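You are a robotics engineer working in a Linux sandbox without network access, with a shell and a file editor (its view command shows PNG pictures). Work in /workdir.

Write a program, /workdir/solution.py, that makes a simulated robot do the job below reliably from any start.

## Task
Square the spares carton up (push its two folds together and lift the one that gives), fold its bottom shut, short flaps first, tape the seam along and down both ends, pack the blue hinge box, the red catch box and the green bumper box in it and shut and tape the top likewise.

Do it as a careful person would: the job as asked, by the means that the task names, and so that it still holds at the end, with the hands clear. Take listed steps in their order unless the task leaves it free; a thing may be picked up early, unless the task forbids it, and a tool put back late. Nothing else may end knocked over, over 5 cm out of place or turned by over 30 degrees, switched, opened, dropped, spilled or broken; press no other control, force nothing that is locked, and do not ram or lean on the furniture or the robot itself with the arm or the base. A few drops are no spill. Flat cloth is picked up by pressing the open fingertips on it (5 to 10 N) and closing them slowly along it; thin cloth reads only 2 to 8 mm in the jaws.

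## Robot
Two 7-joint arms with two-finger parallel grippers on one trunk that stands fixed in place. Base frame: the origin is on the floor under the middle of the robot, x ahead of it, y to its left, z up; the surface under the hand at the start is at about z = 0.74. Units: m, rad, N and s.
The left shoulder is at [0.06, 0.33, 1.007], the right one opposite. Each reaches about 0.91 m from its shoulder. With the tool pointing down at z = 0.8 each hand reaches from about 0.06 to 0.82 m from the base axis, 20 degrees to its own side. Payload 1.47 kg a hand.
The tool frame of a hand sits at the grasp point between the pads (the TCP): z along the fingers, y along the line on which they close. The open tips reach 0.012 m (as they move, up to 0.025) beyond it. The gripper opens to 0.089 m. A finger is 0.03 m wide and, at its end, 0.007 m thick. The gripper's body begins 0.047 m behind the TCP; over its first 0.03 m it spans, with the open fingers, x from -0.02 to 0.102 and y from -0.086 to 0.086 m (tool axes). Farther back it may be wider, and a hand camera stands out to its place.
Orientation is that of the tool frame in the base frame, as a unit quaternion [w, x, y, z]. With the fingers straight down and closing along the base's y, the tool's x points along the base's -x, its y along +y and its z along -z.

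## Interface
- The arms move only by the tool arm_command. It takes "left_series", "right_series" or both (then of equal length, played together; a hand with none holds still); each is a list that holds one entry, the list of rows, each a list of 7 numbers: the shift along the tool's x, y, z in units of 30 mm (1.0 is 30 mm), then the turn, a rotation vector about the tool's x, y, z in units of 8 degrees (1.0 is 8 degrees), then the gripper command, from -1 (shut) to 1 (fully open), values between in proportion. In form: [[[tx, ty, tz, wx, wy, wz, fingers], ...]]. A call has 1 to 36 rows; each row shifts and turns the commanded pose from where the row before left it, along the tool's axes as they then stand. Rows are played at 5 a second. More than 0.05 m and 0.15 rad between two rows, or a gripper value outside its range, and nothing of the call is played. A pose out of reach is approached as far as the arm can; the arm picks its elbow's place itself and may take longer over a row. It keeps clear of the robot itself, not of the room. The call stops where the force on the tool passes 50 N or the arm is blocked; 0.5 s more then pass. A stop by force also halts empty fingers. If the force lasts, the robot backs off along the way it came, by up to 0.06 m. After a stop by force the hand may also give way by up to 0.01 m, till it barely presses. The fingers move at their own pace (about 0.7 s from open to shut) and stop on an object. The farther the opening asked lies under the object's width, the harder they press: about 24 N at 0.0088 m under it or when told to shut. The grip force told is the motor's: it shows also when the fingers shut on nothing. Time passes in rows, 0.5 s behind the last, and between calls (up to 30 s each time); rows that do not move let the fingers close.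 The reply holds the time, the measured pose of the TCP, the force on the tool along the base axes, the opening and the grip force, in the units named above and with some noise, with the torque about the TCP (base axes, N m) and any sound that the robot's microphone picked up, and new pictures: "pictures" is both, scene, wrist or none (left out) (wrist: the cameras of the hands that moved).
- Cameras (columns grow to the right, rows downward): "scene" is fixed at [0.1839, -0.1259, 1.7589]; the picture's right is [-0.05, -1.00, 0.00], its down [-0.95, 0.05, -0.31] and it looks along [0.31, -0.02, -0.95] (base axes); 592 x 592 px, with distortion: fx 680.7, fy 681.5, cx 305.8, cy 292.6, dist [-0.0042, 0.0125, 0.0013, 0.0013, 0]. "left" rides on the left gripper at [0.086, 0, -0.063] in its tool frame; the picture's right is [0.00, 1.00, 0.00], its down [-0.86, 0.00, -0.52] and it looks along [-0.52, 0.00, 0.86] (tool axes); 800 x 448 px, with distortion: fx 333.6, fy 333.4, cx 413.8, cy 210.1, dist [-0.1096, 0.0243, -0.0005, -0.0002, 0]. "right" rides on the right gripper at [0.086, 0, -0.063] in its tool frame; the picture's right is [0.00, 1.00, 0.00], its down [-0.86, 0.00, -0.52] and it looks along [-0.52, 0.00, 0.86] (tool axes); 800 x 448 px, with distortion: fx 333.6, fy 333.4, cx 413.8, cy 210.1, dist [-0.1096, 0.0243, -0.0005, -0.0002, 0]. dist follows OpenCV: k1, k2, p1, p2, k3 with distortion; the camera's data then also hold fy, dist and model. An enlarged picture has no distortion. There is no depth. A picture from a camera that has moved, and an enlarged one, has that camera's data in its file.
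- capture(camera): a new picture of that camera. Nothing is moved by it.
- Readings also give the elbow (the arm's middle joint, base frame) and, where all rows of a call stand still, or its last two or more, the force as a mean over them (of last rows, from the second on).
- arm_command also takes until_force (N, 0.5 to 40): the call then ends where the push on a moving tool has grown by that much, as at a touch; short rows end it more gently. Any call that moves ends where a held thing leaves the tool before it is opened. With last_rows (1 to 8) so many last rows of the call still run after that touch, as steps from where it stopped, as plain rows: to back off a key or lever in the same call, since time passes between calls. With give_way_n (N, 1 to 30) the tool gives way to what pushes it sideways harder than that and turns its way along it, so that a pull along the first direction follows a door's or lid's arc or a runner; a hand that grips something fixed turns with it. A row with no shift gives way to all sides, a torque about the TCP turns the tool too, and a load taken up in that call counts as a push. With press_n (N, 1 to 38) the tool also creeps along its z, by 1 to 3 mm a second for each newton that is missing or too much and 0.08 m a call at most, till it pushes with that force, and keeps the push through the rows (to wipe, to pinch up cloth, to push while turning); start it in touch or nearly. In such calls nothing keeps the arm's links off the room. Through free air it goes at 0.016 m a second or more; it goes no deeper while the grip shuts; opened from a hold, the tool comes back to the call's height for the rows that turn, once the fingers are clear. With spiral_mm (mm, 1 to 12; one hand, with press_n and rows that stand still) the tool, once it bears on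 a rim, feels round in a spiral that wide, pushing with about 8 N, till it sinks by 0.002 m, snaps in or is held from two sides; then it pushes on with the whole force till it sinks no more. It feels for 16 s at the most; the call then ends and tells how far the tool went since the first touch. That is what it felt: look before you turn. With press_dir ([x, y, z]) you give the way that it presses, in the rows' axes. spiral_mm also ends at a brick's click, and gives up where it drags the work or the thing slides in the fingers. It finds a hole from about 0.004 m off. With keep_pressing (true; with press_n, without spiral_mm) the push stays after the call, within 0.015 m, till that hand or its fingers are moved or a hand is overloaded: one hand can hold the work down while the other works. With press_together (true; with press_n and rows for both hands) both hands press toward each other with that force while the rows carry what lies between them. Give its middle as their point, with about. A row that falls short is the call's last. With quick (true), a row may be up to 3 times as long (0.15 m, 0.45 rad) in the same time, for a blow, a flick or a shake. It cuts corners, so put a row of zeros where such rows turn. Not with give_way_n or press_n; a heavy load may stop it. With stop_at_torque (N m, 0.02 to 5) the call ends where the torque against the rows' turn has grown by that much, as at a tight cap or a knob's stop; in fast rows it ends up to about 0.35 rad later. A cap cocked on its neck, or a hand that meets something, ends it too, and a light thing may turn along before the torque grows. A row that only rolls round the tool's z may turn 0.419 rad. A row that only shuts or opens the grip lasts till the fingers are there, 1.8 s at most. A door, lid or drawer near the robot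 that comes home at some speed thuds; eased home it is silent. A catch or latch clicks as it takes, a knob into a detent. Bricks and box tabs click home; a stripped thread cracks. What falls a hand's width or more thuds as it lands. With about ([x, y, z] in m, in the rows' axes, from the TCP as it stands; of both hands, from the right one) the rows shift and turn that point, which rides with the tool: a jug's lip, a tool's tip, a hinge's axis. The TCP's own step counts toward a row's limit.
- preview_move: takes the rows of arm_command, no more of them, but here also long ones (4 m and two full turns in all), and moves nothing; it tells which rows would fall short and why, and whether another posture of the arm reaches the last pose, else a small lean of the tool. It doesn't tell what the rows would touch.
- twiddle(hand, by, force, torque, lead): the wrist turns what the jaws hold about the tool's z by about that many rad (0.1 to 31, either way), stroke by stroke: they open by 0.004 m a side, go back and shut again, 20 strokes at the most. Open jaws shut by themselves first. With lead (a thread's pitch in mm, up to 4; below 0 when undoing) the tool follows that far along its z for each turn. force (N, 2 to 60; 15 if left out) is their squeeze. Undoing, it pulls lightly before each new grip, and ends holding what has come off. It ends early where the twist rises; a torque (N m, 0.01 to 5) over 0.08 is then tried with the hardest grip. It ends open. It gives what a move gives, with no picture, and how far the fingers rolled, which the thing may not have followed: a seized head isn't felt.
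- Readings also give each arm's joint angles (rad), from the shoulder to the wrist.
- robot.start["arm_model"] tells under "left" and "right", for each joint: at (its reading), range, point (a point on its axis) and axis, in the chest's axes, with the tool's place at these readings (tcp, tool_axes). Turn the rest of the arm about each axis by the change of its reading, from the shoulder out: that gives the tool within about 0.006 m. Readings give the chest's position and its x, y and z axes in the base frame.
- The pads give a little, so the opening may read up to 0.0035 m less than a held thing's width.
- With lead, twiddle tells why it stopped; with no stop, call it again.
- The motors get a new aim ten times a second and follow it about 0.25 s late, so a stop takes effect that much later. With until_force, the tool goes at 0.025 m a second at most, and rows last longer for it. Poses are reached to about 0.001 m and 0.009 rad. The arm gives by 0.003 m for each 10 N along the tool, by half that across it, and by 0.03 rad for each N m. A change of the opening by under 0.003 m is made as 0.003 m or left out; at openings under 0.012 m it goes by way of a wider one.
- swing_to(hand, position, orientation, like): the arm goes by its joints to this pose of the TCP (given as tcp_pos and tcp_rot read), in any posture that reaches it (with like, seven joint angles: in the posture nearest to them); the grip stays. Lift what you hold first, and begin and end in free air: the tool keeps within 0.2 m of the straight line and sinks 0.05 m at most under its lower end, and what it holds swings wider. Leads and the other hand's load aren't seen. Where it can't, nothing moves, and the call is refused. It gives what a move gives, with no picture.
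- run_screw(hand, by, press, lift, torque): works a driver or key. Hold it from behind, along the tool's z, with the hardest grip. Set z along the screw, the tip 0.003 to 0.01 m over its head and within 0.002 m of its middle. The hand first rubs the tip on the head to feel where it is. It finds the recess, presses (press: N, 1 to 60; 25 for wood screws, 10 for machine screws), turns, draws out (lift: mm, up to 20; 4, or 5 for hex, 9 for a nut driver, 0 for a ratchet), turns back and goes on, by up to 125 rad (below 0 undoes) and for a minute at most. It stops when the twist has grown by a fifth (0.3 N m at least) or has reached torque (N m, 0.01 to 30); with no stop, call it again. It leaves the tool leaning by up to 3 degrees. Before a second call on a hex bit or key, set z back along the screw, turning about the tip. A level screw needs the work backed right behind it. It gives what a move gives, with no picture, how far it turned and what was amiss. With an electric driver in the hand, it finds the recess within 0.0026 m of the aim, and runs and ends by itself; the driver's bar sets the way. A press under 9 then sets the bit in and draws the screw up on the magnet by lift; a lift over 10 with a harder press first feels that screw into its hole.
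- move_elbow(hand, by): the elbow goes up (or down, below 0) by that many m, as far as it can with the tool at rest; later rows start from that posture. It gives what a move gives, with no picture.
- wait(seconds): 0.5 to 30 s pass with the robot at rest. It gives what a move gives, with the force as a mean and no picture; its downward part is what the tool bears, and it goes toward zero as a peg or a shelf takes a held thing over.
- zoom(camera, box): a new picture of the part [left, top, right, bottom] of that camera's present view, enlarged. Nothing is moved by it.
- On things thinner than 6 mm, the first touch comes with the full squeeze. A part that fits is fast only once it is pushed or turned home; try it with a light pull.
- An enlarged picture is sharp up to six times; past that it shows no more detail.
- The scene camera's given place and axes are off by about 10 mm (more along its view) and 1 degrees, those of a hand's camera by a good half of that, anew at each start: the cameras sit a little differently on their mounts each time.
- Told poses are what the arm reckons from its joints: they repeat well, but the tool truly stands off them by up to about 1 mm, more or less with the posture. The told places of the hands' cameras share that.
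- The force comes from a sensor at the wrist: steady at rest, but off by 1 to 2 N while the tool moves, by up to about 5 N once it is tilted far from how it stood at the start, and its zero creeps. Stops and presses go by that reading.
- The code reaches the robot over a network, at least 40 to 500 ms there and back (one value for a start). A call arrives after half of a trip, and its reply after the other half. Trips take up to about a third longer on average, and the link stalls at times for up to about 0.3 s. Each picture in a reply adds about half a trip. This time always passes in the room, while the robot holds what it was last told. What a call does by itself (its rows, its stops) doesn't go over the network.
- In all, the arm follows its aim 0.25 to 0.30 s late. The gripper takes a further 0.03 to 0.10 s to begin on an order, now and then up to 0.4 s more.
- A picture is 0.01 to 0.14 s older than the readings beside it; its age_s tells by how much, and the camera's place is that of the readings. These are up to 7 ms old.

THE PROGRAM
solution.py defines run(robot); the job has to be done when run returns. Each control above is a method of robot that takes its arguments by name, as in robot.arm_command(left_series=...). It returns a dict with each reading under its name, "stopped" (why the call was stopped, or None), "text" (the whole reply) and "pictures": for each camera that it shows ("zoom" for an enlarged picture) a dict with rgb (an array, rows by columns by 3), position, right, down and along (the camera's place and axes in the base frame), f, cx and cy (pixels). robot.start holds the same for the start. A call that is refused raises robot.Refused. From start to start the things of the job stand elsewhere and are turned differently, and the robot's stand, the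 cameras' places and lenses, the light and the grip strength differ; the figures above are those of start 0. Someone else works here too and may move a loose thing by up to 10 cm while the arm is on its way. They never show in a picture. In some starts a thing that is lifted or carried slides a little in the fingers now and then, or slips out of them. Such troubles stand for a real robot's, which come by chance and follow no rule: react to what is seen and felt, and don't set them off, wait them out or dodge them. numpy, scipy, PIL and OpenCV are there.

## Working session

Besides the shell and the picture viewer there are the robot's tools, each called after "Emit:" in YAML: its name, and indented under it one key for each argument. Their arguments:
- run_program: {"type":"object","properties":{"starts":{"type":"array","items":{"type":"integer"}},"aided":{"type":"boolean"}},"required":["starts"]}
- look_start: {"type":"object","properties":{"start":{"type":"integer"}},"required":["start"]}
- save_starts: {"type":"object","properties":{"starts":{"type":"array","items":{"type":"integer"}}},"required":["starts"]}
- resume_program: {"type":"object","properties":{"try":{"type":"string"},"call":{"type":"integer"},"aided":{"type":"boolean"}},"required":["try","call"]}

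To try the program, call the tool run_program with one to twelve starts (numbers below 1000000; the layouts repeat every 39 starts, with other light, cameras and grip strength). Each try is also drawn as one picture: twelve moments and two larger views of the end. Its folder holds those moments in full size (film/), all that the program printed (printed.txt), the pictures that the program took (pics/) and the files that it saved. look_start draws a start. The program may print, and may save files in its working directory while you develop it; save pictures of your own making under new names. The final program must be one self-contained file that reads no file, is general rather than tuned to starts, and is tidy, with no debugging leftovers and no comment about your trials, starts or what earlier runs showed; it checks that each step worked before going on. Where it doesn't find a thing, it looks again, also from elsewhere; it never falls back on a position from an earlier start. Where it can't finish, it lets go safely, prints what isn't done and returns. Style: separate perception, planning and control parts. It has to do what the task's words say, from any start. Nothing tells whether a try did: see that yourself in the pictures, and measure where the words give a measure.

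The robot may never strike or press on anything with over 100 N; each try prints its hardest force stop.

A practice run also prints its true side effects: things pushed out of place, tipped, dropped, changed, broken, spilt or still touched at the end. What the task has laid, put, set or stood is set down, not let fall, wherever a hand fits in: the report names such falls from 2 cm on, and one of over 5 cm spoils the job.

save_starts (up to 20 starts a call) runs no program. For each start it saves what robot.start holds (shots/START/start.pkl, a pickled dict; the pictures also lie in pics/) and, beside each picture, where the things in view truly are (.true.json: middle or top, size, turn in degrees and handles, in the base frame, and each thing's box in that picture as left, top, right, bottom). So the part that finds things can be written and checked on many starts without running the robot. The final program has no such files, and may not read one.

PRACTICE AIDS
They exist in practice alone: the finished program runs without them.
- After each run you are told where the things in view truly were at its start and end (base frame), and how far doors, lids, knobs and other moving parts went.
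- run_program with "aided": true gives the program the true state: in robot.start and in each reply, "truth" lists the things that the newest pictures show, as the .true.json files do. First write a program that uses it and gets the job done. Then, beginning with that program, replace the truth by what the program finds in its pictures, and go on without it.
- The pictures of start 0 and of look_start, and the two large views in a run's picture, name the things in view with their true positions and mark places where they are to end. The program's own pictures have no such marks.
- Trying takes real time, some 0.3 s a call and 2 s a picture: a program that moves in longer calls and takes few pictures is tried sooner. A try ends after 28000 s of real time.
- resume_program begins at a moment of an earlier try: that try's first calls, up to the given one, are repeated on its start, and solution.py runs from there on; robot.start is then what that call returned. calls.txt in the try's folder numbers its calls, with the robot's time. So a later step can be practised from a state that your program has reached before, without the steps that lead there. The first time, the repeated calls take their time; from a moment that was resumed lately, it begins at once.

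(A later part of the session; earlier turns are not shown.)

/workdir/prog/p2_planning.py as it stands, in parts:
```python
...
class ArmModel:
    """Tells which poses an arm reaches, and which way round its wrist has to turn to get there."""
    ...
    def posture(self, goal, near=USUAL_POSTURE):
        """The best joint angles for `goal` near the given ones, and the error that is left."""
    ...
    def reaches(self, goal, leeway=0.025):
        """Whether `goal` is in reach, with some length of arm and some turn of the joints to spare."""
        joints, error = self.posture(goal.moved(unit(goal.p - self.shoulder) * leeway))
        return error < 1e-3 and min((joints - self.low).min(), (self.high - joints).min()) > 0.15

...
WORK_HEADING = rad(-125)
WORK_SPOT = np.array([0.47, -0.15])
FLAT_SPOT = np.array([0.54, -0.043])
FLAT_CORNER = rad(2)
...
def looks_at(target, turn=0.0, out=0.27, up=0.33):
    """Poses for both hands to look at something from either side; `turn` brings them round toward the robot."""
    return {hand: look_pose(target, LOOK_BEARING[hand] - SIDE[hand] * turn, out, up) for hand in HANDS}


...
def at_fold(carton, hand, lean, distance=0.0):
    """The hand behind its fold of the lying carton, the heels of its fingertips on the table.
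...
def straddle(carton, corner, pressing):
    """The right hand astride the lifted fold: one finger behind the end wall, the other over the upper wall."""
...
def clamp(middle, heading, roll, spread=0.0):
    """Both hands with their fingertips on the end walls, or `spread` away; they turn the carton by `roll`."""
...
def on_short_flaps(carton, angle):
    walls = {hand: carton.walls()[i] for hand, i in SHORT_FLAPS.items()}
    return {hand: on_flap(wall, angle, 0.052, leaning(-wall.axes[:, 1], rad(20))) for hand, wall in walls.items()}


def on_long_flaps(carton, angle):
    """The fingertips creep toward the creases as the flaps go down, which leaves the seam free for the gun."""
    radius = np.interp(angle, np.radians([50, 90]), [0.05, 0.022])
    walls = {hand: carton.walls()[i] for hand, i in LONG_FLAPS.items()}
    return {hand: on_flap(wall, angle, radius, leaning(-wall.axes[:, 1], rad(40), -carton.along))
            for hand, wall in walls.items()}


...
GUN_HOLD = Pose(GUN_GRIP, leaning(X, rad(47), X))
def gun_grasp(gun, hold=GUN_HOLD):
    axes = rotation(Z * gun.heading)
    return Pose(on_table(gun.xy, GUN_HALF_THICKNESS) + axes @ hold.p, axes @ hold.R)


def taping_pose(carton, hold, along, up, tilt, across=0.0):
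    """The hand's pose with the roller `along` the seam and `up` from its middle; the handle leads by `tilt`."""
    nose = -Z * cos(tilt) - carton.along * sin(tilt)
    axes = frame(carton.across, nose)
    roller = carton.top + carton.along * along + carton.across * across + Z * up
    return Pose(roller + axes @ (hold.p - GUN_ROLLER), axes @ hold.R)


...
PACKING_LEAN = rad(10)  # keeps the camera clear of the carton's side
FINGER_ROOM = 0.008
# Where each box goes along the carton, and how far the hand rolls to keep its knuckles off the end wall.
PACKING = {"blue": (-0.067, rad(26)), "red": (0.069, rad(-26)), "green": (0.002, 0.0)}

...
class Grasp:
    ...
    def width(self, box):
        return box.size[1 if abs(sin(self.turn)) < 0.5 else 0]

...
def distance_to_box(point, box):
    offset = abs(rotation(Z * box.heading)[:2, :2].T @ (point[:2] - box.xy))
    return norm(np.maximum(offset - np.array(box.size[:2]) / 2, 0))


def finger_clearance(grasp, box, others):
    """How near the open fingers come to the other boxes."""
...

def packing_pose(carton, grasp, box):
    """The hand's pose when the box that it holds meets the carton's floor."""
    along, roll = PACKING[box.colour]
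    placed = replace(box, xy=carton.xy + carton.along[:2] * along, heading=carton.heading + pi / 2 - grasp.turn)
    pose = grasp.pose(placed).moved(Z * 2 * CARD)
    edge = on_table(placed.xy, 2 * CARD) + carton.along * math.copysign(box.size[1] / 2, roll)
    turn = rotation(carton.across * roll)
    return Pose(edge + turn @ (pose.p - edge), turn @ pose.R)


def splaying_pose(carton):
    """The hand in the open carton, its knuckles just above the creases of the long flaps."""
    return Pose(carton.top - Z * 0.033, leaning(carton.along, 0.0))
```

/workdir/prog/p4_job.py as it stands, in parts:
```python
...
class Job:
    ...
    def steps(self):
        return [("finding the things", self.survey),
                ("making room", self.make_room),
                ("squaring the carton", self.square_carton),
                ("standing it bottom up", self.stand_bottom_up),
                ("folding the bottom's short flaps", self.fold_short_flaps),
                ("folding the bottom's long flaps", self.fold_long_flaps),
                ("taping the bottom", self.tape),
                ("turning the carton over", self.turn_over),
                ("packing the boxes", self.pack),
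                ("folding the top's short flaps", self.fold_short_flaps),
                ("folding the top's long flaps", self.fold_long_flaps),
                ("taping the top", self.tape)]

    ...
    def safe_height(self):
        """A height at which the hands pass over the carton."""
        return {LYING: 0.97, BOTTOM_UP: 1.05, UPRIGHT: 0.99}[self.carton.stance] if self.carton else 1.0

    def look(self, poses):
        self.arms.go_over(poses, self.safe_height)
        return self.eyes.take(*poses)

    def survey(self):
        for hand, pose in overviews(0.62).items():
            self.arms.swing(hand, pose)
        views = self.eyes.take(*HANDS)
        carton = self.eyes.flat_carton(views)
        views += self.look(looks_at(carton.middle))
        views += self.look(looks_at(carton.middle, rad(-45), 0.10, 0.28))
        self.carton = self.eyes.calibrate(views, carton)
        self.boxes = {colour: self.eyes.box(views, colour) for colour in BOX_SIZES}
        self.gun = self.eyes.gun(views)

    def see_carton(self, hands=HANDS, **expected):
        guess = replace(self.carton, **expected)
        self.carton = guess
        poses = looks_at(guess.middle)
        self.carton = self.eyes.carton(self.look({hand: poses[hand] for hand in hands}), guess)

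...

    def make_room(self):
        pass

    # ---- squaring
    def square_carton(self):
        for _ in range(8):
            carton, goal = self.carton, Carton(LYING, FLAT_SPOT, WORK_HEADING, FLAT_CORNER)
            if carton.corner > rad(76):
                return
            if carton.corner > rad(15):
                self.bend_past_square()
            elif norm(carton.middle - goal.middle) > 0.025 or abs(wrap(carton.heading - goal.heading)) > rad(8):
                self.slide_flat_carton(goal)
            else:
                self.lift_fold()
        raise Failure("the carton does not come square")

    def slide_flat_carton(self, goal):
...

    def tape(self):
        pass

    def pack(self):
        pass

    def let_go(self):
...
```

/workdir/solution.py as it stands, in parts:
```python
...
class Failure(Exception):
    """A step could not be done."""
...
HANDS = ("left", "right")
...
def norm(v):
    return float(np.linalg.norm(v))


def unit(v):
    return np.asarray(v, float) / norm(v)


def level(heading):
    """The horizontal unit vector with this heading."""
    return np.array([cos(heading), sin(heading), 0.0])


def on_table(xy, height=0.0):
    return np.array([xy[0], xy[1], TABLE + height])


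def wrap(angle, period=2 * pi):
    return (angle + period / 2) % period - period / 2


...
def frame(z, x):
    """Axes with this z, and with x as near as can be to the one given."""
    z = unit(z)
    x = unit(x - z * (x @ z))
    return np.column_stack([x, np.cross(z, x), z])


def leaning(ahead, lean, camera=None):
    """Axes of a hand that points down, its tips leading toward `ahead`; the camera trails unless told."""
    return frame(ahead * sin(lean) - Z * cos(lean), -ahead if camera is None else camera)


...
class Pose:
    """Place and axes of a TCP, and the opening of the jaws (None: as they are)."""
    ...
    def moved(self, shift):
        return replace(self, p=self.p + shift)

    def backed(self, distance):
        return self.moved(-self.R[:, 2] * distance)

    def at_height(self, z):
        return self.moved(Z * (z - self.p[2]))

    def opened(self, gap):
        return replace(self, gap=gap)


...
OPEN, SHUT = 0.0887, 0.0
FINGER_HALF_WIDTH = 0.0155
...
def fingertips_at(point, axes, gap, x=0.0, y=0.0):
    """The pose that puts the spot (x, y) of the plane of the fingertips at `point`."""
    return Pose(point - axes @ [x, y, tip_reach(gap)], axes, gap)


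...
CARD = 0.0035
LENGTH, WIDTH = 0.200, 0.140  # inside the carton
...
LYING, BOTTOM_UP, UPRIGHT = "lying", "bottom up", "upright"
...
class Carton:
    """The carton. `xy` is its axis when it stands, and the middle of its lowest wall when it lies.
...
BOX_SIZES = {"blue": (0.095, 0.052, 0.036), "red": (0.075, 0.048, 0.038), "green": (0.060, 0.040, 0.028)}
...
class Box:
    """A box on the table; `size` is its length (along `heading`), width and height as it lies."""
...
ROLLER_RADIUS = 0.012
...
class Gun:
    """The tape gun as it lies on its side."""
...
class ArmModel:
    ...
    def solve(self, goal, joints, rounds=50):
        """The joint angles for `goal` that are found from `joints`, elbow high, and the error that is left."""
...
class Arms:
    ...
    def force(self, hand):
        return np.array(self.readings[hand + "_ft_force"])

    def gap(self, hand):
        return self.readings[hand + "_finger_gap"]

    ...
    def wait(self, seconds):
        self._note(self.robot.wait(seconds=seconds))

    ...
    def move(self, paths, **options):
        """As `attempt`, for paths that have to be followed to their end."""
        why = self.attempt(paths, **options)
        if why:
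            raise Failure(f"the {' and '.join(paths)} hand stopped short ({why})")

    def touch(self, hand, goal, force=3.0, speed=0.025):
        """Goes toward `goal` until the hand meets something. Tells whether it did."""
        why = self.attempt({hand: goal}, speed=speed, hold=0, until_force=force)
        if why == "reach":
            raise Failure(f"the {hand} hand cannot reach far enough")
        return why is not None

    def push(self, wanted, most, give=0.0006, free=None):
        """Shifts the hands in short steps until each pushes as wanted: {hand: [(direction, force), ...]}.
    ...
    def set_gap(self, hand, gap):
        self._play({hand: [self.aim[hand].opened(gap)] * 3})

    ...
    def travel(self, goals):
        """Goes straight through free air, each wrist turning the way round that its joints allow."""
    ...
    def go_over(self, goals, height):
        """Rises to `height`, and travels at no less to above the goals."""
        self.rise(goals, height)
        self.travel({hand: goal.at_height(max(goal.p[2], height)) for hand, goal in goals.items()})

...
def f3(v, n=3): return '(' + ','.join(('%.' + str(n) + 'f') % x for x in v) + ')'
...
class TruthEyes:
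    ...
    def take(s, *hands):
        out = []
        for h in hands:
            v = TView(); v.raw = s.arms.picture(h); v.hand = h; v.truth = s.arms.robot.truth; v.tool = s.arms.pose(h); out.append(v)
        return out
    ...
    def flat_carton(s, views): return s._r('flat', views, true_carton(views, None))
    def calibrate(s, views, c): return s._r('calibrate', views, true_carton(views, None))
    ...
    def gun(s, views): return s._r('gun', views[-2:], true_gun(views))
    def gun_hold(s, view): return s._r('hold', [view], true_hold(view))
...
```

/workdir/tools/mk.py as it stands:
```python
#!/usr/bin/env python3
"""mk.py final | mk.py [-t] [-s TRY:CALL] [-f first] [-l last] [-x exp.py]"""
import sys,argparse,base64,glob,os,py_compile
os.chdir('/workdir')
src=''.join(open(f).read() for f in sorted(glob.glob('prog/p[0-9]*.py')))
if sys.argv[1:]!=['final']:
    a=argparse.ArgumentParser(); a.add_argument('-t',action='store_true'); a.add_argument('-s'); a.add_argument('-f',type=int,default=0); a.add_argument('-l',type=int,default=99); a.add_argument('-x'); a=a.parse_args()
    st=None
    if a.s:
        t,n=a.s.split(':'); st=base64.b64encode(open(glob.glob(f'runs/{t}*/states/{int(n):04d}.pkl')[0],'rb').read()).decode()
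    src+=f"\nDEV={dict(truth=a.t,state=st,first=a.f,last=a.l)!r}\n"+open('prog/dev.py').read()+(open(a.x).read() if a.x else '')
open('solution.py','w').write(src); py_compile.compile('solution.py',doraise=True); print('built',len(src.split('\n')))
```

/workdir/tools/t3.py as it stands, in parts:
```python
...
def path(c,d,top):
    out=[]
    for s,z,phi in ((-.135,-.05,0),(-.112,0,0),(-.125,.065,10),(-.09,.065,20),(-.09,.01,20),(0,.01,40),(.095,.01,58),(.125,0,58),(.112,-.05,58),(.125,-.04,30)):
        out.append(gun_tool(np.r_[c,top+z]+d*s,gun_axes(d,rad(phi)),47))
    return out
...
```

```bash
cd /workdir; python3 - <<'E'
s=open('prog/p2_planning.py').read()
old=s[s.index("def packing_pose"):s.index("def packing_pose")]
add='''def choose_grasp(box, others, models, hands, leans, turns=(0.0, pi, pi / 2, -pi / 2)):
    """The most upright grasp that is in reach and has room for the fingers, or None."""
    def awkwardness(grasp):
        outward = unit(on_table(box.xy) - on_table(models[grasp.hand].shoulder))
        return grasp.lean + 0.1 * hands.index(grasp.hand) - 0.1 * level(box.heading + grasp.turn) @ outward
    for grasp in sorted((Grasp(hand, turn, lean) for hand in hands for turn in turns for lean in leans), key=awkwardness):
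        if grasp.width(box) < OPEN - 0.01 and finger_clearance(grasp, box, others) > 0.003 and all(
                models[grasp.hand].reaches(pose) for pose in (grasp.pose(box), grasp.pose(box).moved(Z * HOVER))):
            return grasp
    return None


def packing_grasp(box, others, models):
    return choose_grasp(box, others, models, ("left",), [PACKING_LEAN], (0.0, pi))


def moving_grasp(box, others, models):
    return choose_grasp(box, others, models, HANDS, np.radians([10, 25, 40]))


def in_the_way(box, carton):
    """Whether the box lies where the carton is to be slid and squared, or where the left hand works at it."""
    goal = Carton(LYING, FLAT_SPOT, WORK_HEADING, FLAT_CORNER)
    start = carton.middle if carton.stance == LYING and carton.corner < rad(15) else goal.middle
    discs = [(start + (goal.middle - start) * s, 0.222) for s in np.linspace(0, 1, 8)]
    discs += [(goal.middle - goal.along * distance, 0.065) for distance in (0.20, 0.25, 0.30)]
    return any(distance_to_box(middle, box) < radius for middle, radius in discs)


def parking(box, grasp, others, carton, models):
    """The box at the nearest free place beside the work, where the left hand can take it later; or None."""
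    places = [replace(box, xy=np.array([x, y]), heading=rad(10) - grasp.turn)
              for x in np.arange(0.39, 0.70, 0.015) for y in np.arange(0.15, 0.311, 0.02)]
    for place in sorted(places, key=lambda place: norm(place.xy - box.xy) - 2 * place.xy[1]):
        if (not in_the_way(place, carton) and all(norm(place.xy - other.xy) > 0.115 for other in others)
                and models[grasp.hand].reaches(grasp.pose(place))):
            return place
    return None


def pull_path(box, hand, models):
    """Where shut fingertips press on a far box, and where they draw it to."""
    outward = unit(on_table(box.xy) - on_table(models[hand].shoulder))
    start = fingertips_at(on_table(box.xy, box.size[2]) + outward * 0.004, leaning(outward, rad(50), outward), SHUT,
                          x=-FINGER_HALF_WIDTH)
    return start, start.moved(-outward * 0.15)


'''
s=s.replace("def packing_pose",add+"def packing_pose")
s=s.replace("FINGER_ROOM = 0.008\n","FINGER_ROOM = 0.008\nHOVER = 0.10  # the height above a grasp from which the hand takes a last look\n")
open('prog/p2_planning.py','w').write(s)

s=open('prog/p4_job.py').read()
s=s.replace('''        carton = self.eyes.flat_carton(views)
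        views += self.look(looks_at(carton.middle))
        views += self.look(looks_at(carton.middle, rad(-45), 0.10, 0.28))
        self.carton = self.eyes.calibrate(views, carton)
''','''        views += self.look(looks_at(on_table([0.50, -0.13])))
        views += self.look(looks_at(on_table([0.52, -0.13]), rad(45), 0.14, 0.30))
        self.carton = self.eyes.flat_carton(views)
''')
s=s.replace('''    def make_room(self):
        pass
''','''    def others(self, colour):
        return [box for box in self.boxes.values() if box.colour != colour]

    def see_box(self, colour, hand, pose):
        """Looks at a box from `pose`, and tells whether it lies about where it was thought to."""
        last = self.boxes[colour]
        box = self.eyes.box(self.look({hand: pose.opened(OPEN)}, 0.0), colour)
        self.boxes[colour] = replace(box, heading=last.heading + wrap(box.heading - last.heading, pi))
        return norm(box.xy - last.xy) < 0.02 and abs(self.boxes[colour].heading - last.heading) < rad(20)

    def holds(self, hand, width):
        return abs(self.arms.gap(hand) - width) < 0.006

    def pick_box(self, colour, grasp):
        """Takes the box and lifts it. Tells whether that worked."""
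        arms, hand = self.arms, grasp.hand
        hover = grasp.pose(self.boxes[colour]).moved(Z * HOVER).opened(OPEN)
        arms.go_over({hand: hover}, self.safe_height)
        arms.move({hand: hover})
        if not self.see_box(colour, hand, hover):
            return False
        box = self.boxes[colour]
        pose = grasp.pose(box)
        arms.move({hand: pose.moved(Z * 0.035)})
        if not arms.touch(hand, pose, force=5.0):
            arms.set_gap(hand, SHUT)
            if self.holds(hand, grasp.width(box)):
                arms.move({hand: arms.aim[hand].moved(Z * 0.05)}, speed=0.1)
                if self.holds(hand, grasp.width(box)):
                    return True
        arms.set_gap(hand, pose.gap)
        arms.move({hand: hover})
        return False

    def set_down(self, hand, pose, gap):
        """Lowers what the hand holds from just above `pose` until it stands, and opens the jaws to `gap`."""
        self.arms.touch(hand, pose.moved(-Z * 0.008).opened(None), force=2.5, speed=0.015)
        self.arms.set_gap(hand, gap)

    def park_box(self, colour):
        """Moves a box to a free place beside the work, or toward it. Tells whether there was a way to try."""
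        arms, box, others = self.arms, self.boxes[colour], self.others(colour)
        grasp = moving_grasp(box, others, arms.models)
        place = grasp and parking(box, grasp, others, self.carton, arms.models)
        if not place:
            return False
        if self.pick_box(colour, grasp):
            hand, pose = grasp.hand, grasp.pose(place)
            arms.go_over({hand: pose.opened(None)}, pose.p[2] + 0.06 if self.carton.corner < rad(15) else self.safe_height)
            arms.move({hand: pose.moved(Z * 0.008).opened(None)})
            self.set_down(hand, pose, pose.gap)
            arms.move({hand: pose.moved(Z * HOVER)})
            self.boxes[colour] = place
            self.see_box(colour, hand, arms.aim[hand])
        return True

    def pull_box(self, colour):
        arms = self.arms
        hand = min(HANDS, key=lambda hand: norm(arms.models[hand].shoulder[:2] - self.boxes[colour].xy))
        hover = pull_path(self.boxes[colour], hand, arms.models)[0].moved(Z * 0.08).backed(0.05)
        arms.go_over({hand: hover}, self.safe_height)
        arms.move({hand: hover})
        self.see_box(colour, hand, hover)
        start, end = pull_path(self.boxes[colour], hand, arms.models)
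        arms.move({hand: [start.moved(Z * 0.03), start.moved(Z * 0.003)]})
        arms.push({hand: [(-Z, 6.0)]}, most=0.02)
        arms.move({hand: end.at_height(arms.aim[hand].p[2])}, speed=0.06)
        arms.move({hand: end.moved(Z * 0.08).backed(0.05)})
        self.see_box(colour, hand, arms.aim[hand])

    def make_room(self, far_ones=False):
        """Parks the boxes that are in the way; if asked, also those that the left hand could not pack from there."""
        for _ in range(10):
            due = [box.colour for box in sorted(self.boxes.values(), key=lambda box: box.xy[0])
                   if in_the_way(box, self.carton)
                   or far_ones and not packing_grasp(box, self.others(box.colour), self.arms.models)]
            if not due:
                return
            if not any(self.park_box(colour) for colour in due):
                self.pull_box(due[0])
        raise Failure("the boxes cannot be got out of the way")
''')
s=s.replace('''    def look(self, poses):
        self.arms.go_over(poses, self.safe_height)
        return self.eyes.take(*poses)
''','''    def look(self, poses, height=None):
        self.arms.go_over(poses, self.safe_height if height is None else height)
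        return self.eyes.take(*poses)
''')
s=s.replace('''                ("making room", self.make_room),
''','')
s=s.replace('''        return {LYING: 0.97, BOTTOM_UP: 1.05, UPRIGHT: 0.99}[self.carton.stance] if self.carton else 1.0
''','''        if not self.carton or self.carton.corner < rad(15):
            return 0.88
        return {LYING: 0.97, BOTTOM_UP: 1.05, UPRIGHT: 0.99}[self.carton.stance]
''')
s=s.replace('''                self.slide_flat_carton(goal)
            else:
''','''                self.make_room()
                self.slide_flat_carton(goal)
            else:
                self.make_room(far_ones=True)
''')
s=s.replace('''    def tape(self):
        pass

    def pack(self):
        pass
''','''    # ---- taping

    def pick_gun(self):
        arms = self.arms
        hover = gun_grasp(self.gun).moved(Z * 0.12).backed(0.03).opened(OPEN)
        arms.go_over({"right": hover}, self.safe_height)
        arms.move({"right": hover})
        self.gun = self.eyes.gun(self.eyes.take("right"))
        pose = gun_grasp(self.gun).opened(0.05)
        arms.move({"right": pose.moved(Z * 0.05)})
        arms.touch("right", pose, force=5.0)
        arms.set_gap("right", SHUT)
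        arms.move({"right": arms.aim["right"].moved(Z * 0.10)}, speed=0.08)

    def put_gun_back(self, hold):
        arms = self.arms
        pose = gun_grasp(self.gun, hold)
        arms.travel({"right": pose.moved(Z * 0.10)})
        arms.move({"right": pose.moved(Z * 0.012)}, speed=0.08)
        self.set_down("right", pose, 0.05)
        arms.move({"right": arms.aim["right"].moved(Z * 0.10)})

    def tape(self):
        arms = self.arms
        arms.push({"left": [(-Z, 12.0)]}, most=0.02)
        arms.move({"right": [on_long_flaps(self.carton, rad(a))["right"] for a in (70, 55, 35)]}, speed=0.06)
        flaps = self.carton.flaps.copy()
        flaps[:4] = np.radians([90, 90, 48, 90])
        self.see_carton(("right",), flaps=flaps)
        self.pick_gun()
        carry = carrying_pose(self.gun)
        arms.travel({"right": carry})
        hold = self.eyes.gun_hold(self.eyes.take("right")[0])
        self.lay_tape(hold)
        arms.travel({"right": carry})
        self.put_gun_back(self.eyes.gun_hold(self.eyes.take("right")[0]))
        arms.move({"left": arms.aim["left"].moved(Z * 0.04)}, speed=0.05)
        flaps[:4] = pi / 2
        self.see_carton(flaps=flaps)

    def lay_tape(self, hold):
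        arms, carton = self.arms, self.carton
        end = LENGTH / 2 + CARD + ROLLER_RADIUS

        def at(along, up, tilt):
            return taping_pose(carton, hold, along, up, rad(tilt))

        def go(*poses, speed=0.05):
            arms.move({"right": list(poses)}, speed=speed, spin=0.4)

        def press(way, force):
            before = arms.aim["right"].p
            if not arms.push({"right": [(way, force)]}, most=0.03, give=0.0009):
                raise Failure("the roller does not find the carton")
            return (arms.aim["right"].p - before) @ way

        arms.go_over({"right": at(-end - 0.02, 0.09, 0, )}, at(0, 0.09, 0).p[2])
        go(at(-end - 0.02, -0.04, 0), at(-end - 0.005, -0.062, 0), speed=0.1)
        wall = -end - 0.005 + press(carton.along, 5.0)
        go(at(wall, -0.005, 0), speed=0.03)
        go(at(-end - 0.01, 0.0, 0), at(-end - 0.01, 0.065, 5), at(-0.092, 0.065, 10), speed=0.08)
        free = arms.force("right")
        go(at(-0.092, 0.014, 10), speed=0.04)
        arms.push({"right": [(-Z, 10.0)]}, most=0.03, give=0.0008, free={"right": free})
        top = 0.014 + arms.aim["right"].p[2] - at(-0.092, 0.014, 10).p[2]
        for along, tilt in ((-0.05, 20), (0.0, 35), (0.05, 50), (0.094, 58)):
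            go(at(along, top, tilt), speed=0.04)
        go(at(0.105, 0.018, 58), at(end + 0.01, 0.012, 58), at(end + 0.012, -0.008, 58))
        wall = end + 0.012 - press(-carton.along, 6.0)
        go(at(wall, -0.058, 58), speed=0.03)
        go(at(end + 0.01, -0.05, 58), at(end + 0.02, -0.04, 30))
        press(-carton.along, 4.0)
        go(at(end + 0.045, -0.02, 30), at(end + 0.045, 0.05, 20), speed=0.08)

    # ---- packing

    def splay_long_flaps(self):
        arms = self.arms
        pose = splaying_pose(self.carton).opened(SHUT)
        arms.go_over({"left": pose}, self.safe_height)
        arms.move({"left": pose}, speed=0.1)
        arms.move({"left": [pose.opened(gap) for gap in np.linspace(0.02, OPEN, 8)]})
        arms.wait(3)
        arms.move({"left": pose.moved(Z * 0.04)}, speed=0.05)
        self.see_carton(flaps=np.r_[np.radians([-20, 0, -20, 0]), self.carton.flaps[4:]])

    def pack_box(self, colour):
        arms, box = self.arms, self.boxes[colour]
        grasp = packing_grasp(box, self.others(colour), arms.models)
        self.pick_box(colour, grasp)
        pose = packing_pose(self.carton, grasp, box)
        above = pose.moved(Z * 0.19 + self.carton.along * 0.03 * np.sign(PACKING[colour][1]))
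        arms.go_over({"left": above}, self.safe_height)
        arms.move({"left": above})
        for dz in (0.12, 0.08, 0.04, 0.02, 0.008):
            arms.move({"left": pose.moved((above.p - pose.p) * dz / 0.19)}, speed=0.06)
        self.set_down("left", pose, box.size[1] + 0.006)
        arms.move({"left": [arms.aim["left"].backed(0.03), above]}, speed=0.06)
        del self.boxes[colour]
        self.see_carton()

    def pack(self):
        self.splay_long_flaps()
        for colour in BOX_SIZES:
            self.pack_box(colour)
''')
open('prog/p4_job.py','w').write(s)
s=open('prog/p2_planning.py').read()
s=s.replace('''def taping_pose(''','''def carrying_pose(gun):
    """The hand's pose with the gun hanging nose down, between its place and the carton."""
    axes = frame(level(WORK_HEADING + pi / 2), -Z)
    return Pose(np.array([0.45, (gun.xy[1] - 0.35) / 2, 1.08]), axes @ GUN_HOLD.R)


def taping_pose(''')
open('prog/p2_planning.py','w').write(s)
E
tools/mk.py -t -l 3 && python3 - <<'E'
import os,pickle,time; os.chdir('/tmp'); import sys; sys.path.insert(0,'/workdir')
from solution import *
st=pickle.load(open('/workdir/shots/2/start.pkl','rb'))
M={h:ArmModel(st,h) for h in HANDS}
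def chk(tag,P):
    o=tag
    for h,p in P.items():
        q,e=M[h].posture(p); o+=f" |{h[0]} e{e*1000:.0f} {f3(q,1)}"
    print(o)
chk('s2',looks_at(on_table([0.50, -0.13]))); chk('s3',looks_at(on_table([0.52, -0.13]), rad(45), 0.14, 0.30))
for c in (Carton(LYING,FLAT_SPOT,WORK_HEADING,FLAT_CORNER),Carton(LYING,FLAT_SPOT,WORK_HEADING),Carton(BOTTOM_UP,WORK_SPOT,WORK_HEADING)): chk('look',looks_at(c.middle))
c=Carton(LYING,FLAT_SPOT,WORK_HEADING,FLAT_CORNER)
chk('fold',{h:at_fold(c,h,.2) for h in HANDS}); chk('back',{'left':at_fold(c,'left',.6).moved(-c.along*.12+Z*.06),'right':straddle(c,2.3,0)})
chk('clamp',clamp(on_table(FLAT_SPOT,.07),WORK_HEADING,-pi/4,.035)); chk('clamp',clamp(on_table(FLAT_SPOT,.23),WORK_HEADING,-pi/4,.035)); chk('clamp',clamp(on_table(WORK_SPOT,.05),WORK_HEADING,pi/4,.035));chk('clamp',clamp(on_table(WORK_SPOT,.3),WORK_HEADING,pi/4,.035))
for s in (BOTTOM_UP,UPRIGHT):
    c=Carton(s,WORK_SPOT,WORK_HEADING); chk('short',on_short_flaps(c,-.4)); chk('long',on_long_flaps(c,-.5))
    for a in ((-.135,.09,0),(-.11,-.06,0),(.1,.01,1),(.13,-.06,1),(.16,.05,.35)): chk(str(a),{'right':taping_pose(c,GUN_HOLD,*a)})
chk('carry',{'right':carrying_pose(Gun(np.array([.6,-.5]),0))})
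L=pickle.load(open('/workdir/out/layouts.pkl','rb'))
for l in L:
    c=Carton(LYING,l['xy'],rad(l['yaw']),FLAT_CORNER)
    B={k.split()[0]:Box(k.split()[0],np.array(t['centre'][:2]),rad(t['yaw']),BOX_SIZES[k.split()[0]]) for k,t in l['T'].items() if 'box' in k}
    o=str(l['i'])
    for far in (0,1):
      for _ in range(5):
        oth=lambda b:[x for x in B.values() if x.colour!=b.colour]
        due=[b for b in sorted(B.values(),key=lambda b:b.xy[0]) if in_the_way(b,c) or far and not packing_grasp(b,oth(b),M)]
        if not due: break
        for b in due:
            g=moving_grasp(b,oth(b),M); p=g and parking(b,g,oth(b),c,M)
            if p: o+=f" {b.colour[0]}:{g.hand[0]}{math.degrees(g.lean):.0f}{f3(p.xy,2)}"; B[b.colour]=p; break
        else:
            b=due[0]; h=min(HANDS,key=lambda h:norm(M[h].shoulder[:2]-b.xy)); a,e=pull_path(b,h,M); o+=f" PULL{b.colour[0]}{h[0]}{M[h].reaches(a)}{'(grasp ok)' if moving_grasp(b,oth(b),M) else ''}"; B[b.colour]=replace(b,xy=b.xy+(e.p-a.p)[:2])
      c=Carton(LYING,FLAT_SPOT,WORK_HEADING,FLAT_CORNER); o+=' |'
    print(o)
E
```

```text
built 1264
s2 |l e0 (0.0,0.3,0.5,1.6,0.1,1.3,1.8) |r e0 (0.1,0.3,-0.1,1.5,0.2,1.5,1.0)
s3 |l e0 (1.0,0.5,-0.3,1.4,0.1,1.3,2.8) |r e0 (0.3,-0.0,0.0,2.0,0.0,1.1,2.2)
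look |l e0 (0.1,0.2,0.3,1.6,0.2,1.3,1.7) |r e0 (-0.0,0.3,0.1,1.5,0.2,1.5,1.1)
look |l e0 (0.3,0.3,-0.0,1.3,0.2,1.6,1.6) |r e0 (0.1,0.5,0.1,0.9,0.2,1.8,1.2)
look |l e0 (0.2,0.3,0.4,1.2,0.1,1.6,1.9) |r e0 (0.0,0.2,-0.1,1.2,0.2,1.8,1.0)
fold |l e0 (0.2,0.8,0.2,1.5,0.0,0.9,1.3) |r e0 (0.2,-0.0,0.1,2.8,0.6,0.2,1.8)
back |l e0 (0.0,1.1,0.2,0.9,0.4,1.5,1.0) |r e0 (0.1,0.2,0.4,2.2,0.2,0.4,0.9)
clamp |l e0 (0.0,0.9,0.1,1.5,1.2,1.3,-0.1) |r e0 (0.1,0.1,0.2,2.9,2.9,0.9,-0.8)
clamp |l e0 (0.0,0.6,0.0,1.5,1.1,1.4,0.1) |r e0 (0.2,-0.5,0.2,2.8,2.6,0.3,-0.3)
clamp |l e42 (0.1,1.5,0.8,0.6,0.1,1.9,1.9) |r e0 (-0.4,0.3,-0.1,2.6,1.1,1.3,1.1)
clamp |l e55 (-0.0,1.2,1.0,0.6,0.1,2.1,2.3) |r e0 (-0.4,-0.4,-0.2,2.5,0.9,1.6,1.8)
short |l e0 (0.3,0.5,0.3,1.4,0.2,1.3,1.4) |r e0 (0.0,-0.7,0.0,2.7,0.4,0.9,2.0)
long |l e0 (0.1,-0.2,0.9,2.5,-0.3,0.1,2.2) |r e0 (0.0,0.7,-0.0,1.1,0.4,1.9,-0.9)
(-0.135, 0.09, 0) |r e79 (0.3,1.0,1.0,0.0,-0.1,2.3,1.6)
(-0.11, -0.06, 0) |r e0 (0.2,0.9,0.1,0.6,0.6,2.1,1.1)
(0.1, 0.01, 1) |r e0 (-0.1,-0.1,-0.6,2.2,0.6,2.0,-0.5)
(0.13, -0.06, 1) |r e0 (-0.2,-0.0,-0.6,2.3,0.6,1.9,-0.7)
(0.16, 0.05, 0.35) |r e0 (-0.0,-0.1,-0.3,1.7,0.5,2.2,0.3)
short |l e0 (0.3,0.6,0.2,1.5,0.2,1.1,1.4) |r e0 (0.0,-0.5,0.0,2.8,0.5,0.7,1.9)
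long |l e0 (0.5,0.3,0.8,2.2,1.7,-0.6,0.3) |r e0 (0.0,0.7,-0.0,1.3,0.4,1.7,-1.0)
(-0.135, 0.09, 0) |r e52 (-0.0,0.9,0.9,0.7,0.1,2.0,1.4)
(-0.11, -0.06, 0) |r e0 (0.2,0.8,0.1,1.0,0.5,1.8,1.0)
(0.1, 0.01, 1) |r e0 (-0.1,-0.0,-0.5,2.3,0.6,1.9,-0.6)
(0.13, -0.06, 1) |r e0 (-0.5,0.1,-0.3,2.3,0.6,1.8,-0.8)
(0.16, 0.05, 0.35) |r e0 (-0.0,-0.2,-0.3,1.9,0.5,2.0,0.2)
carry |r e0 (-0.4,0.4,0.0,1.3,0.2,2.2,0.3)
0 b:l10(0.48,0.31) r:l10(0.60,0.31) g:l10(0.54,0.21) | |
1 b:l10(0.65,0.31) g:l10(0.53,0.31) | |
2 g:l10(0.51,0.31) b:l10(0.65,0.31) r:l10(0.59,0.21) | |
3 b:l10(0.47,0.31) g:l25(0.63,0.31) | |
4 b:l10(0.53,0.31) r:l10(0.65,0.31) | g:l40(0.59,0.21) |
5 g:l10(0.65,0.31) b:l10(0.53,0.31) | r:l10(0.59,0.21) |
6 r:l10(0.45,0.31) b:l10(0.59,0.31) g:l10(0.69,0.25) | |
7 b:l10(0.51,0.31) g:l10(0.69,0.31) r:l40(0.60,0.23) | |
8 b:l10(0.47,0.31) g:l10(0.65,0.31) r:l10(0.56,0.23) | |
9 b:l10(0.66,0.31) g:r10(0.41,0.31) | |
10 b:l10(0.65,0.31) r:l10(0.53,0.31) g:l10(0.59,0.21) | |
11 b:l10(0.65,0.31) g:l10(0.53,0.31) | r:l25(0.59,0.21) |
12 g:l10(0.56,0.31) r:l10(0.69,0.31) | |
13 r:l10(0.60,0.31) b:l10(0.48,0.31) | g:l25(0.54,0.21) |
14 r:l10(0.60,0.31) | g:l25(0.48,0.31) |
15 b:l10(0.48,0.31) r:l10(0.69,0.31) g:l10(0.59,0.25) | |
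16 b:l10(0.56,0.31) | g:l10(0.44,0.31) |
17 b:l10(0.62,0.31) | r:l25(0.50,0.31) g:r25(0.56,0.21) |
18 r:l10(0.42,0.31) b:l10(0.56,0.31) g:l10(0.68,0.31) | |
19 b:l10(0.48,0.31) r:l40(0.54,0.21) | |
20 r:l10(0.62,0.31) b:l10(0.50,0.31) | g:l40(0.56,0.21) |
21 b:l10(0.42,0.31) r:l10(0.56,0.31) g:l10(0.69,0.31) | |
22 b:l10(0.62,0.31) g:l10(0.39,0.31) | |
23 b:l10(0.50,0.31) g:l10(0.66,0.31) | r:l40(0.59,0.21) |
24 g:l10(0.56,0.31) r:l10(0.68,0.31) b:l10(0.44,0.31) | |
25 b:l10(0.60,0.31) | g:l25(0.48,0.31) |
26 b:l10(0.59,0.31) | g:l25(0.47,0.31) |
27 b:l10(0.56,0.31) g:l10(0.69,0.31) | PULLrlTrue r:l10(0.44,0.31) |
28 b:l10(0.57,0.31) g:l10(0.45,0.31) | |
29 | g:r40(0.59,0.29) PULLrlTrue r:l10(0.47,0.31) PULLblTrue PULLblTrue |
30 r:l10(0.41,0.31) g:l10(0.69,0.31) | |
31 r:l10(0.69,0.31) | g:l40(0.57,0.31) b:l40(0.45,0.31) |
32 g:l10(0.47,0.31) b:l10(0.60,0.31) r:l10(0.54,0.21) | |
33 r:l10(0.56,0.31) g:l10(0.69,0.31) b:l25(0.44,0.31) | |
34 g:l10(0.53,0.31) r:l10(0.41,0.31) | |
35 b:l10(0.54,0.31) g:l10(0.42,0.31) | |
36 b:l10(0.47,0.31) g:l10(0.50,0.19) | |
37 r:l10(0.50,0.31) b:l10(0.65,0.31) | g:l25(0.59,0.21) |
38 b:l10(0.53,0.31) g:l10(0.69,0.31) | r:l10(0.41,0.31) |
```

```bash
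cd /workdir; cat > tools/opt1.py <<'E'
import os,pickle,time,itertools; os.chdir('/tmp'); import sys; sys.path.insert(0,'/workdir')
from solution import *
st=pickle.load(open('/workdir/shots/2/start.pkl','rb'))
M={h:ArmModel(st,h) for h in HANDS}
warm={}
def m(tag,h,p):
    if tag not in warm: warm[tag]=M[h].posture(p)[0]
    q,e=M[h].solve(p,warm[tag],40)
    if e>1e-3:
        q,e=M[h].posture(p)
    if e<1e-3: warm[tag]=q
    return -e*1000 if e>1e-3 else q[3]
for hd in (-125,-118,-110):
  for xy in ((.47,-.15),(.45,-.15),(.45,-.12),(.45,-.18)):
    o=f'{hd} {xy} '
    c=Carton(BOTTOM_UP,np.array(xy),rad(hd))
    o+='tape '+' '.join('%.1f'%m(str(a),'right',taping_pose(c,GUN_HOLD,*a)) for a in ((-.125,.065,.35),(-.125,0,0),(-.135,-.06,0)))
    o+=' clamp '+' '.join('%.1f'%m('c%d'%t,'left',clamp(on_table(xy,.16),rad(hd),rad(t),.035)['left']) for t in (20,30,45))
    o+=' long %.1f'%m('long','right',on_long_flaps(c,-.8)['right'])
    print(o)
for t in (-45,-60,-70):
  for xy,z in ((FLAT_SPOT,.072),((.45,-.15),.072),((.45,-.15),.12),((.45,-.15),.3)):
    P=clamp(on_table(xy,z),rad(-120),rad(t),.035); print(t,xy,z,[ (f3(M[h].posture(P[h])[0],1),round(M[h].posture(P[h])[1],3)) for h in HANDS])
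E
python3 tools/opt1.py
```

```text
-125 (0.47, -0.15) tape 1.1 -33.5 -15.0 clamp 0.9 0.4 -33.3 long 1.1
-125 (0.45, -0.15) tape 1.2 -13.6 0.6 clamp 1.1 0.9 -15.3 long 1.3
-125 (0.45, -0.12) tape 1.2 -23.8 -2.5 clamp 1.2 0.9 -6.8 long 1.3
-125 (0.45, -0.18) tape 1.2 -6.4 0.8 clamp 1.0 0.7 -23.3 long 1.3
-118 (0.47, -0.15) tape 0.9 -38.9 -21.4 clamp 1.3 1.1 0.8 long 0.9
-118 (0.45, -0.15) tape 1.1 -23.4 0.4 clamp 1.4 1.2 1.0 long 1.1
-118 (0.45, -0.12) tape 1.0 -29.4 -12.3 clamp 1.4 1.3 1.0 long 1.1
-118 (0.45, -0.18) tape 1.1 -14.2 0.7 clamp 1.4 1.2 0.9 long 1.1
-110 (0.47, -0.15) tape 0.7 -42.5 -23.0 clamp 1.6 1.5 1.2 long 0.4
-110 (0.45, -0.15) tape 1.0 -26.9 -6.2 clamp 1.7 1.6 1.4 long 0.9
-110 (0.45, -0.12) tape 0.9 -35.4 -18.8 clamp 1.7 1.6 1.4 long 0.8
-110 (0.45, -0.18) tape 1.0 -18.9 0.6 clamp 1.6 1.5 1.3 long 0.9
-45 [ 0.54  -0.043] 0.072 [('(0.0,0.8,0.0,1.7,1.3,1.2,-0.1)', 0.0), ('(0.0,0.1,0.1,2.8,2.7,0.9,-0.8)', 0.0)]
-45 (0.45, -0.15) 0.072 [('(0.2,0.6,0.1,2.0,1.5,1.1,-0.3)', 0.0), ('(-0.2,-0.1,-0.3,3.1,2.1,1.0,-0.7)', 0.0)]
-45 (0.45, -0.15) 0.12 [('(0.3,0.5,0.0,2.0,1.5,1.1,-0.2)', 0.0), ('(-0.0,-0.5,-0.3,3.2,1.9,0.8,-0.5)', 0.0)]
-45 (0.45, -0.15) 0.3 [('(0.3,0.2,0.0,2.0,1.3,1.2,0.2)', 0.0), ('(-0.4,-1.3,0.1,3.1,1.3,1.0,0.7)', 0.0)]
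-60 [ 0.54  -0.043] 0.072 [('(0.0,0.8,0.0,1.7,1.4,1.3,-0.5)', 0.0), ('(-0.0,0.2,0.2,2.9,2.8,1.2,-1.1)', 0.0)]
-60 (0.45, -0.15) 0.072 [('(0.2,0.6,0.1,2.0,1.7,1.1,-0.6)', 0.0), ('(-0.3,0.0,-0.2,3.1,2.1,1.3,-1.1)', 0.0)]
-60 (0.45, -0.15) 0.12 [('(0.2,0.5,0.1,2.1,1.6,1.1,-0.5)', 0.0), ('(-1.1,0.8,0.3,3.1,-1.1,-1.3,1.2)', 0.0)]
-60 (0.45, -0.15) 0.3 [('(0.2,0.2,0.1,2.0,1.5,1.2,-0.1)', 0.0), ('(0.4,-1.1,-1.0,2.8,-2.6,-0.3,-2.6)', 0.0)]
-70 [ 0.54  -0.043] 0.072 [('(0.0,0.8,0.0,1.7,1.5,1.4,-0.7)', 0.0), ('(-0.2,0.3,0.4,2.9,2.8,1.3,-1.4)', 0.0)]
-70 (0.45, -0.15) 0.072 [('(0.1,0.7,0.1,2.0,1.7,1.2,-0.8)', 0.0), ('(-0.4,0.2,-0.1,3.1,2.1,1.5,-1.4)', 0.0)]
-70 (0.45, -0.15) 0.12 [('(0.2,0.5,0.1,2.1,1.7,1.2,-0.8)', 0.0), ('(0.6,-1.6,-2.5,2.9,-2.7,-0.0,2.0)', 0.0)]
-70 (0.45, -0.15) 0.3 [('(0.2,0.2,0.1,2.1,1.6,1.2,-0.4)', 0.0), ('(0.5,-1.3,-1.1,2.9,-2.8,-0.2,-2.7)', 0.0)]
```

```bash
cd /workdir; python3 - <<'E'
src=open('tools/opt1.py').read().split('for hd in')[0]
exec(src)
for hd in (-125,-130,-135):
  for xy in ((.45,-.18),(.44,-.18),(.43,-.16),(.44,-.2)):
    o=f'{hd} {xy} '
    c=Carton(BOTTOM_UP,np.array(xy),rad(hd))
    o+='tape '+' '.join('%.1f'%m(str(a),'right',taping_pose(c,GUN_HOLD,*a)) for a in ((-.125,.065,.35),(-.122,0,0),(-.122,0,.1),(-.135,-.06,0)))
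    o+=' clampL '+' '.join('%.1f'%m('c%d'%t,'left',clamp(on_table(xy,.16),rad(hd),rad(t),.03)['left']) for t in (10,20,30))
    o+=' clampR '+' '.join('%.2f'%m('r%d%.2f'%(t,z),'right',clamp(on_table(xy,z),rad(hd),rad(t),.03)['right']) for t in (-10,-20,-30) for z in (.12,.24))
    print(o)
for hd,xy in ((-125,FLAT_SPOT),(-115,(.53,-.03)),(-105,(.5,-.08)),(-100,(.5,-.08))):
  for t in (-70,-60,60,70):
    P=clamp(on_table(xy,.072),rad(hd),rad(t),.035); print(hd,t,xy,[ (f3(M[h].posture(P[h])[0],1),round(M[h].posture(P[h])[1],3)) for h in HANDS])
E
```

```text
-125 (0.45, -0.18) tape 1.2 -3.5 0.9 0.8 clampL 1.2 1.0 0.8 clampR 3.04 2.96 3.10 3.04 3.15 3.13
-125 (0.44, -0.18) tape 1.3 0.6 1.0 0.9 clampL 1.3 1.1 0.9 clampR 3.07 2.98 3.14 3.06 2.85 3.15
-125 (0.43, -0.16) tape 1.3 0.7 1.0 0.9 clampL 1.4 1.2 1.0 clampR 3.14 3.03 2.86 3.12 2.92 2.88
-125 (0.44, -0.2) tape 1.3 0.7 1.0 0.9 clampL 1.3 1.1 0.8 clampR 3.02 2.93 2.74 3.01 2.80 2.79
-130 (0.45, -0.18) tape 1.3 0.5 1.0 0.8 clampL 1.0 0.6 -21.3 clampR 3.14 3.05 2.88 3.13 2.94 2.93
-130 (0.44, -0.18) tape 1.3 0.7 1.1 0.9 clampL 1.1 0.8 -10.6 clampR 2.85 3.07 2.90 3.16 2.96 2.95
-130 (0.43, -0.16) tape 1.4 0.8 1.1 1.0 clampL 1.2 1.0 0.6 clampR 2.91 3.13 2.97 2.93 3.03 3.01
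-130 (0.44, -0.2) tape 1.3 0.8 1.1 1.0 clampL 1.0 0.7 -19.2 clampR 2.80 3.02 2.85 2.85 2.91 2.90
-135 (0.45, -0.18) tape 1.3 0.7 1.0 0.9 clampL 0.4 -25.5 -44.9 clampR 2.91 3.14 2.99 2.96 3.05 3.01
-135 (0.44, -0.18) tape 1.4 0.8 1.1 1.0 clampL 0.7 -17.4 -39.4 clampR 2.93 2.90 3.01 2.98 3.07 3.01
-135 (0.43, -0.16) tape 1.4 0.9 1.2 1.1 clampL 0.9 0.4 -25.2 clampR 3.00 2.95 3.08 3.02 3.14 3.04
-135 (0.44, -0.2) tape 1.4 0.9 1.1 1.0 clampL 0.5 -24.9 -45.8 clampR 2.89 2.87 2.96 2.94 3.02 2.96
-125 -70 [ 0.54  -0.043] [('(0.0,0.9,0.0,1.6,1.4,1.4,-0.6)', 0.0), ('(-0.6,0.4,0.8,2.9,3.0,1.4,-1.6)', 0.0)]
-125 -60 [ 0.54  -0.043] [('(0.0,0.9,0.0,1.6,1.3,1.4,-0.4)', 0.0), ('(-0.1,0.2,0.4,2.9,3.0,1.2,-1.2)', 0.0)]
-125 60 [ 0.54  -0.043] [('(-0.1,1.5,0.7,0.6,0.1,2.1,2.0)', 0.119), ('(-0.1,0.4,-0.0,2.4,1.4,1.3,1.5)', 0.0)]
-125 70 [ 0.54  -0.043] [('(-0.0,1.6,0.8,0.4,0.0,2.3,2.2)', 0.134), ('(-0.2,0.5,-0.0,2.3,1.4,1.5,1.6)', 0.0)]
-115 -70 (0.53, -0.03) [('(-0.0,0.7,0.0,1.9,1.6,1.3,-0.8)', 0.0), ('(-0.1,0.3,0.2,2.9,2.7,1.3,-1.3)', 0.0)]
-115 -60 (0.53, -0.03) [('(-0.0,0.7,0.0,1.9,1.5,1.3,-0.6)', 0.0), ('(0.0,0.2,0.1,2.8,2.7,1.2,-1.1)', 0.0)]
-115 60 (0.53, -0.03) [('(-0.2,1.5,0.9,0.7,0.0,2.0,2.1)', 0.046), ('(-0.1,0.5,-0.0,2.2,1.2,1.4,1.5)', 0.0)]
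-115 70 (0.53, -0.03) [('(0.0,1.7,1.0,0.0,0.0,2.4,2.3)', 0.058), ('(-0.2,0.6,-0.0,2.1,1.2,1.5,1.6)', 0.0)]
-105 -70 (0.5, -0.08) [('(0.0,0.6,0.1,2.2,1.9,1.2,-1.0)', 0.0), ('(-0.2,0.3,-0.0,2.8,2.2,1.4,-1.2)', 0.0)]
-105 -60 (0.5, -0.08) [('(0.1,0.5,0.0,2.2,1.8,1.1,-0.7)', 0.0), ('(-0.2,0.2,-0.0,2.8,2.1,1.2,-1.0)', 0.0)]
-105 60 (0.5, -0.08) [('(0.0,1.1,0.2,1.1,0.8,1.8,1.9)', 0.0), ('(-0.2,0.6,-0.1,2.0,1.0,1.6,1.5)', 0.0)]
-105 70 (0.5, -0.08) [('(0.0,1.3,0.2,0.9,0.8,2.0,2.1)', 0.0), ('(-0.3,0.7,-0.0,1.9,1.0,1.7,1.7)', 0.0)]
-100 -70 (0.5, -0.08) [('(0.1,0.5,0.1,2.3,2.0,1.2,-1.0)', 0.0), ('(-0.3,0.3,-0.0,2.7,2.0,1.3,-1.2)', 0.0)]
-100 -60 (0.5, -0.08) [('(0.1,0.5,0.0,2.3,2.0,1.1,-0.8)', 0.0), ('(-0.2,0.3,-0.0,2.7,2.0,1.2,-0.9)', 0.0)]
-100 60 (0.5, -0.08) [('(-0.0,1.0,0.1,1.3,0.8,1.7,1.8)', 0.0), ('(-0.2,0.7,-0.0,1.9,0.9,1.6,1.6)', 0.0)]
-100 70 (0.5, -0.08) [('(-0.0,1.1,0.1,1.2,0.8,1.8,2.0)', 0.0), ('(-0.2,0.8,-0.0,1.8,0.9,1.7,1.7)', 0.0)]
```

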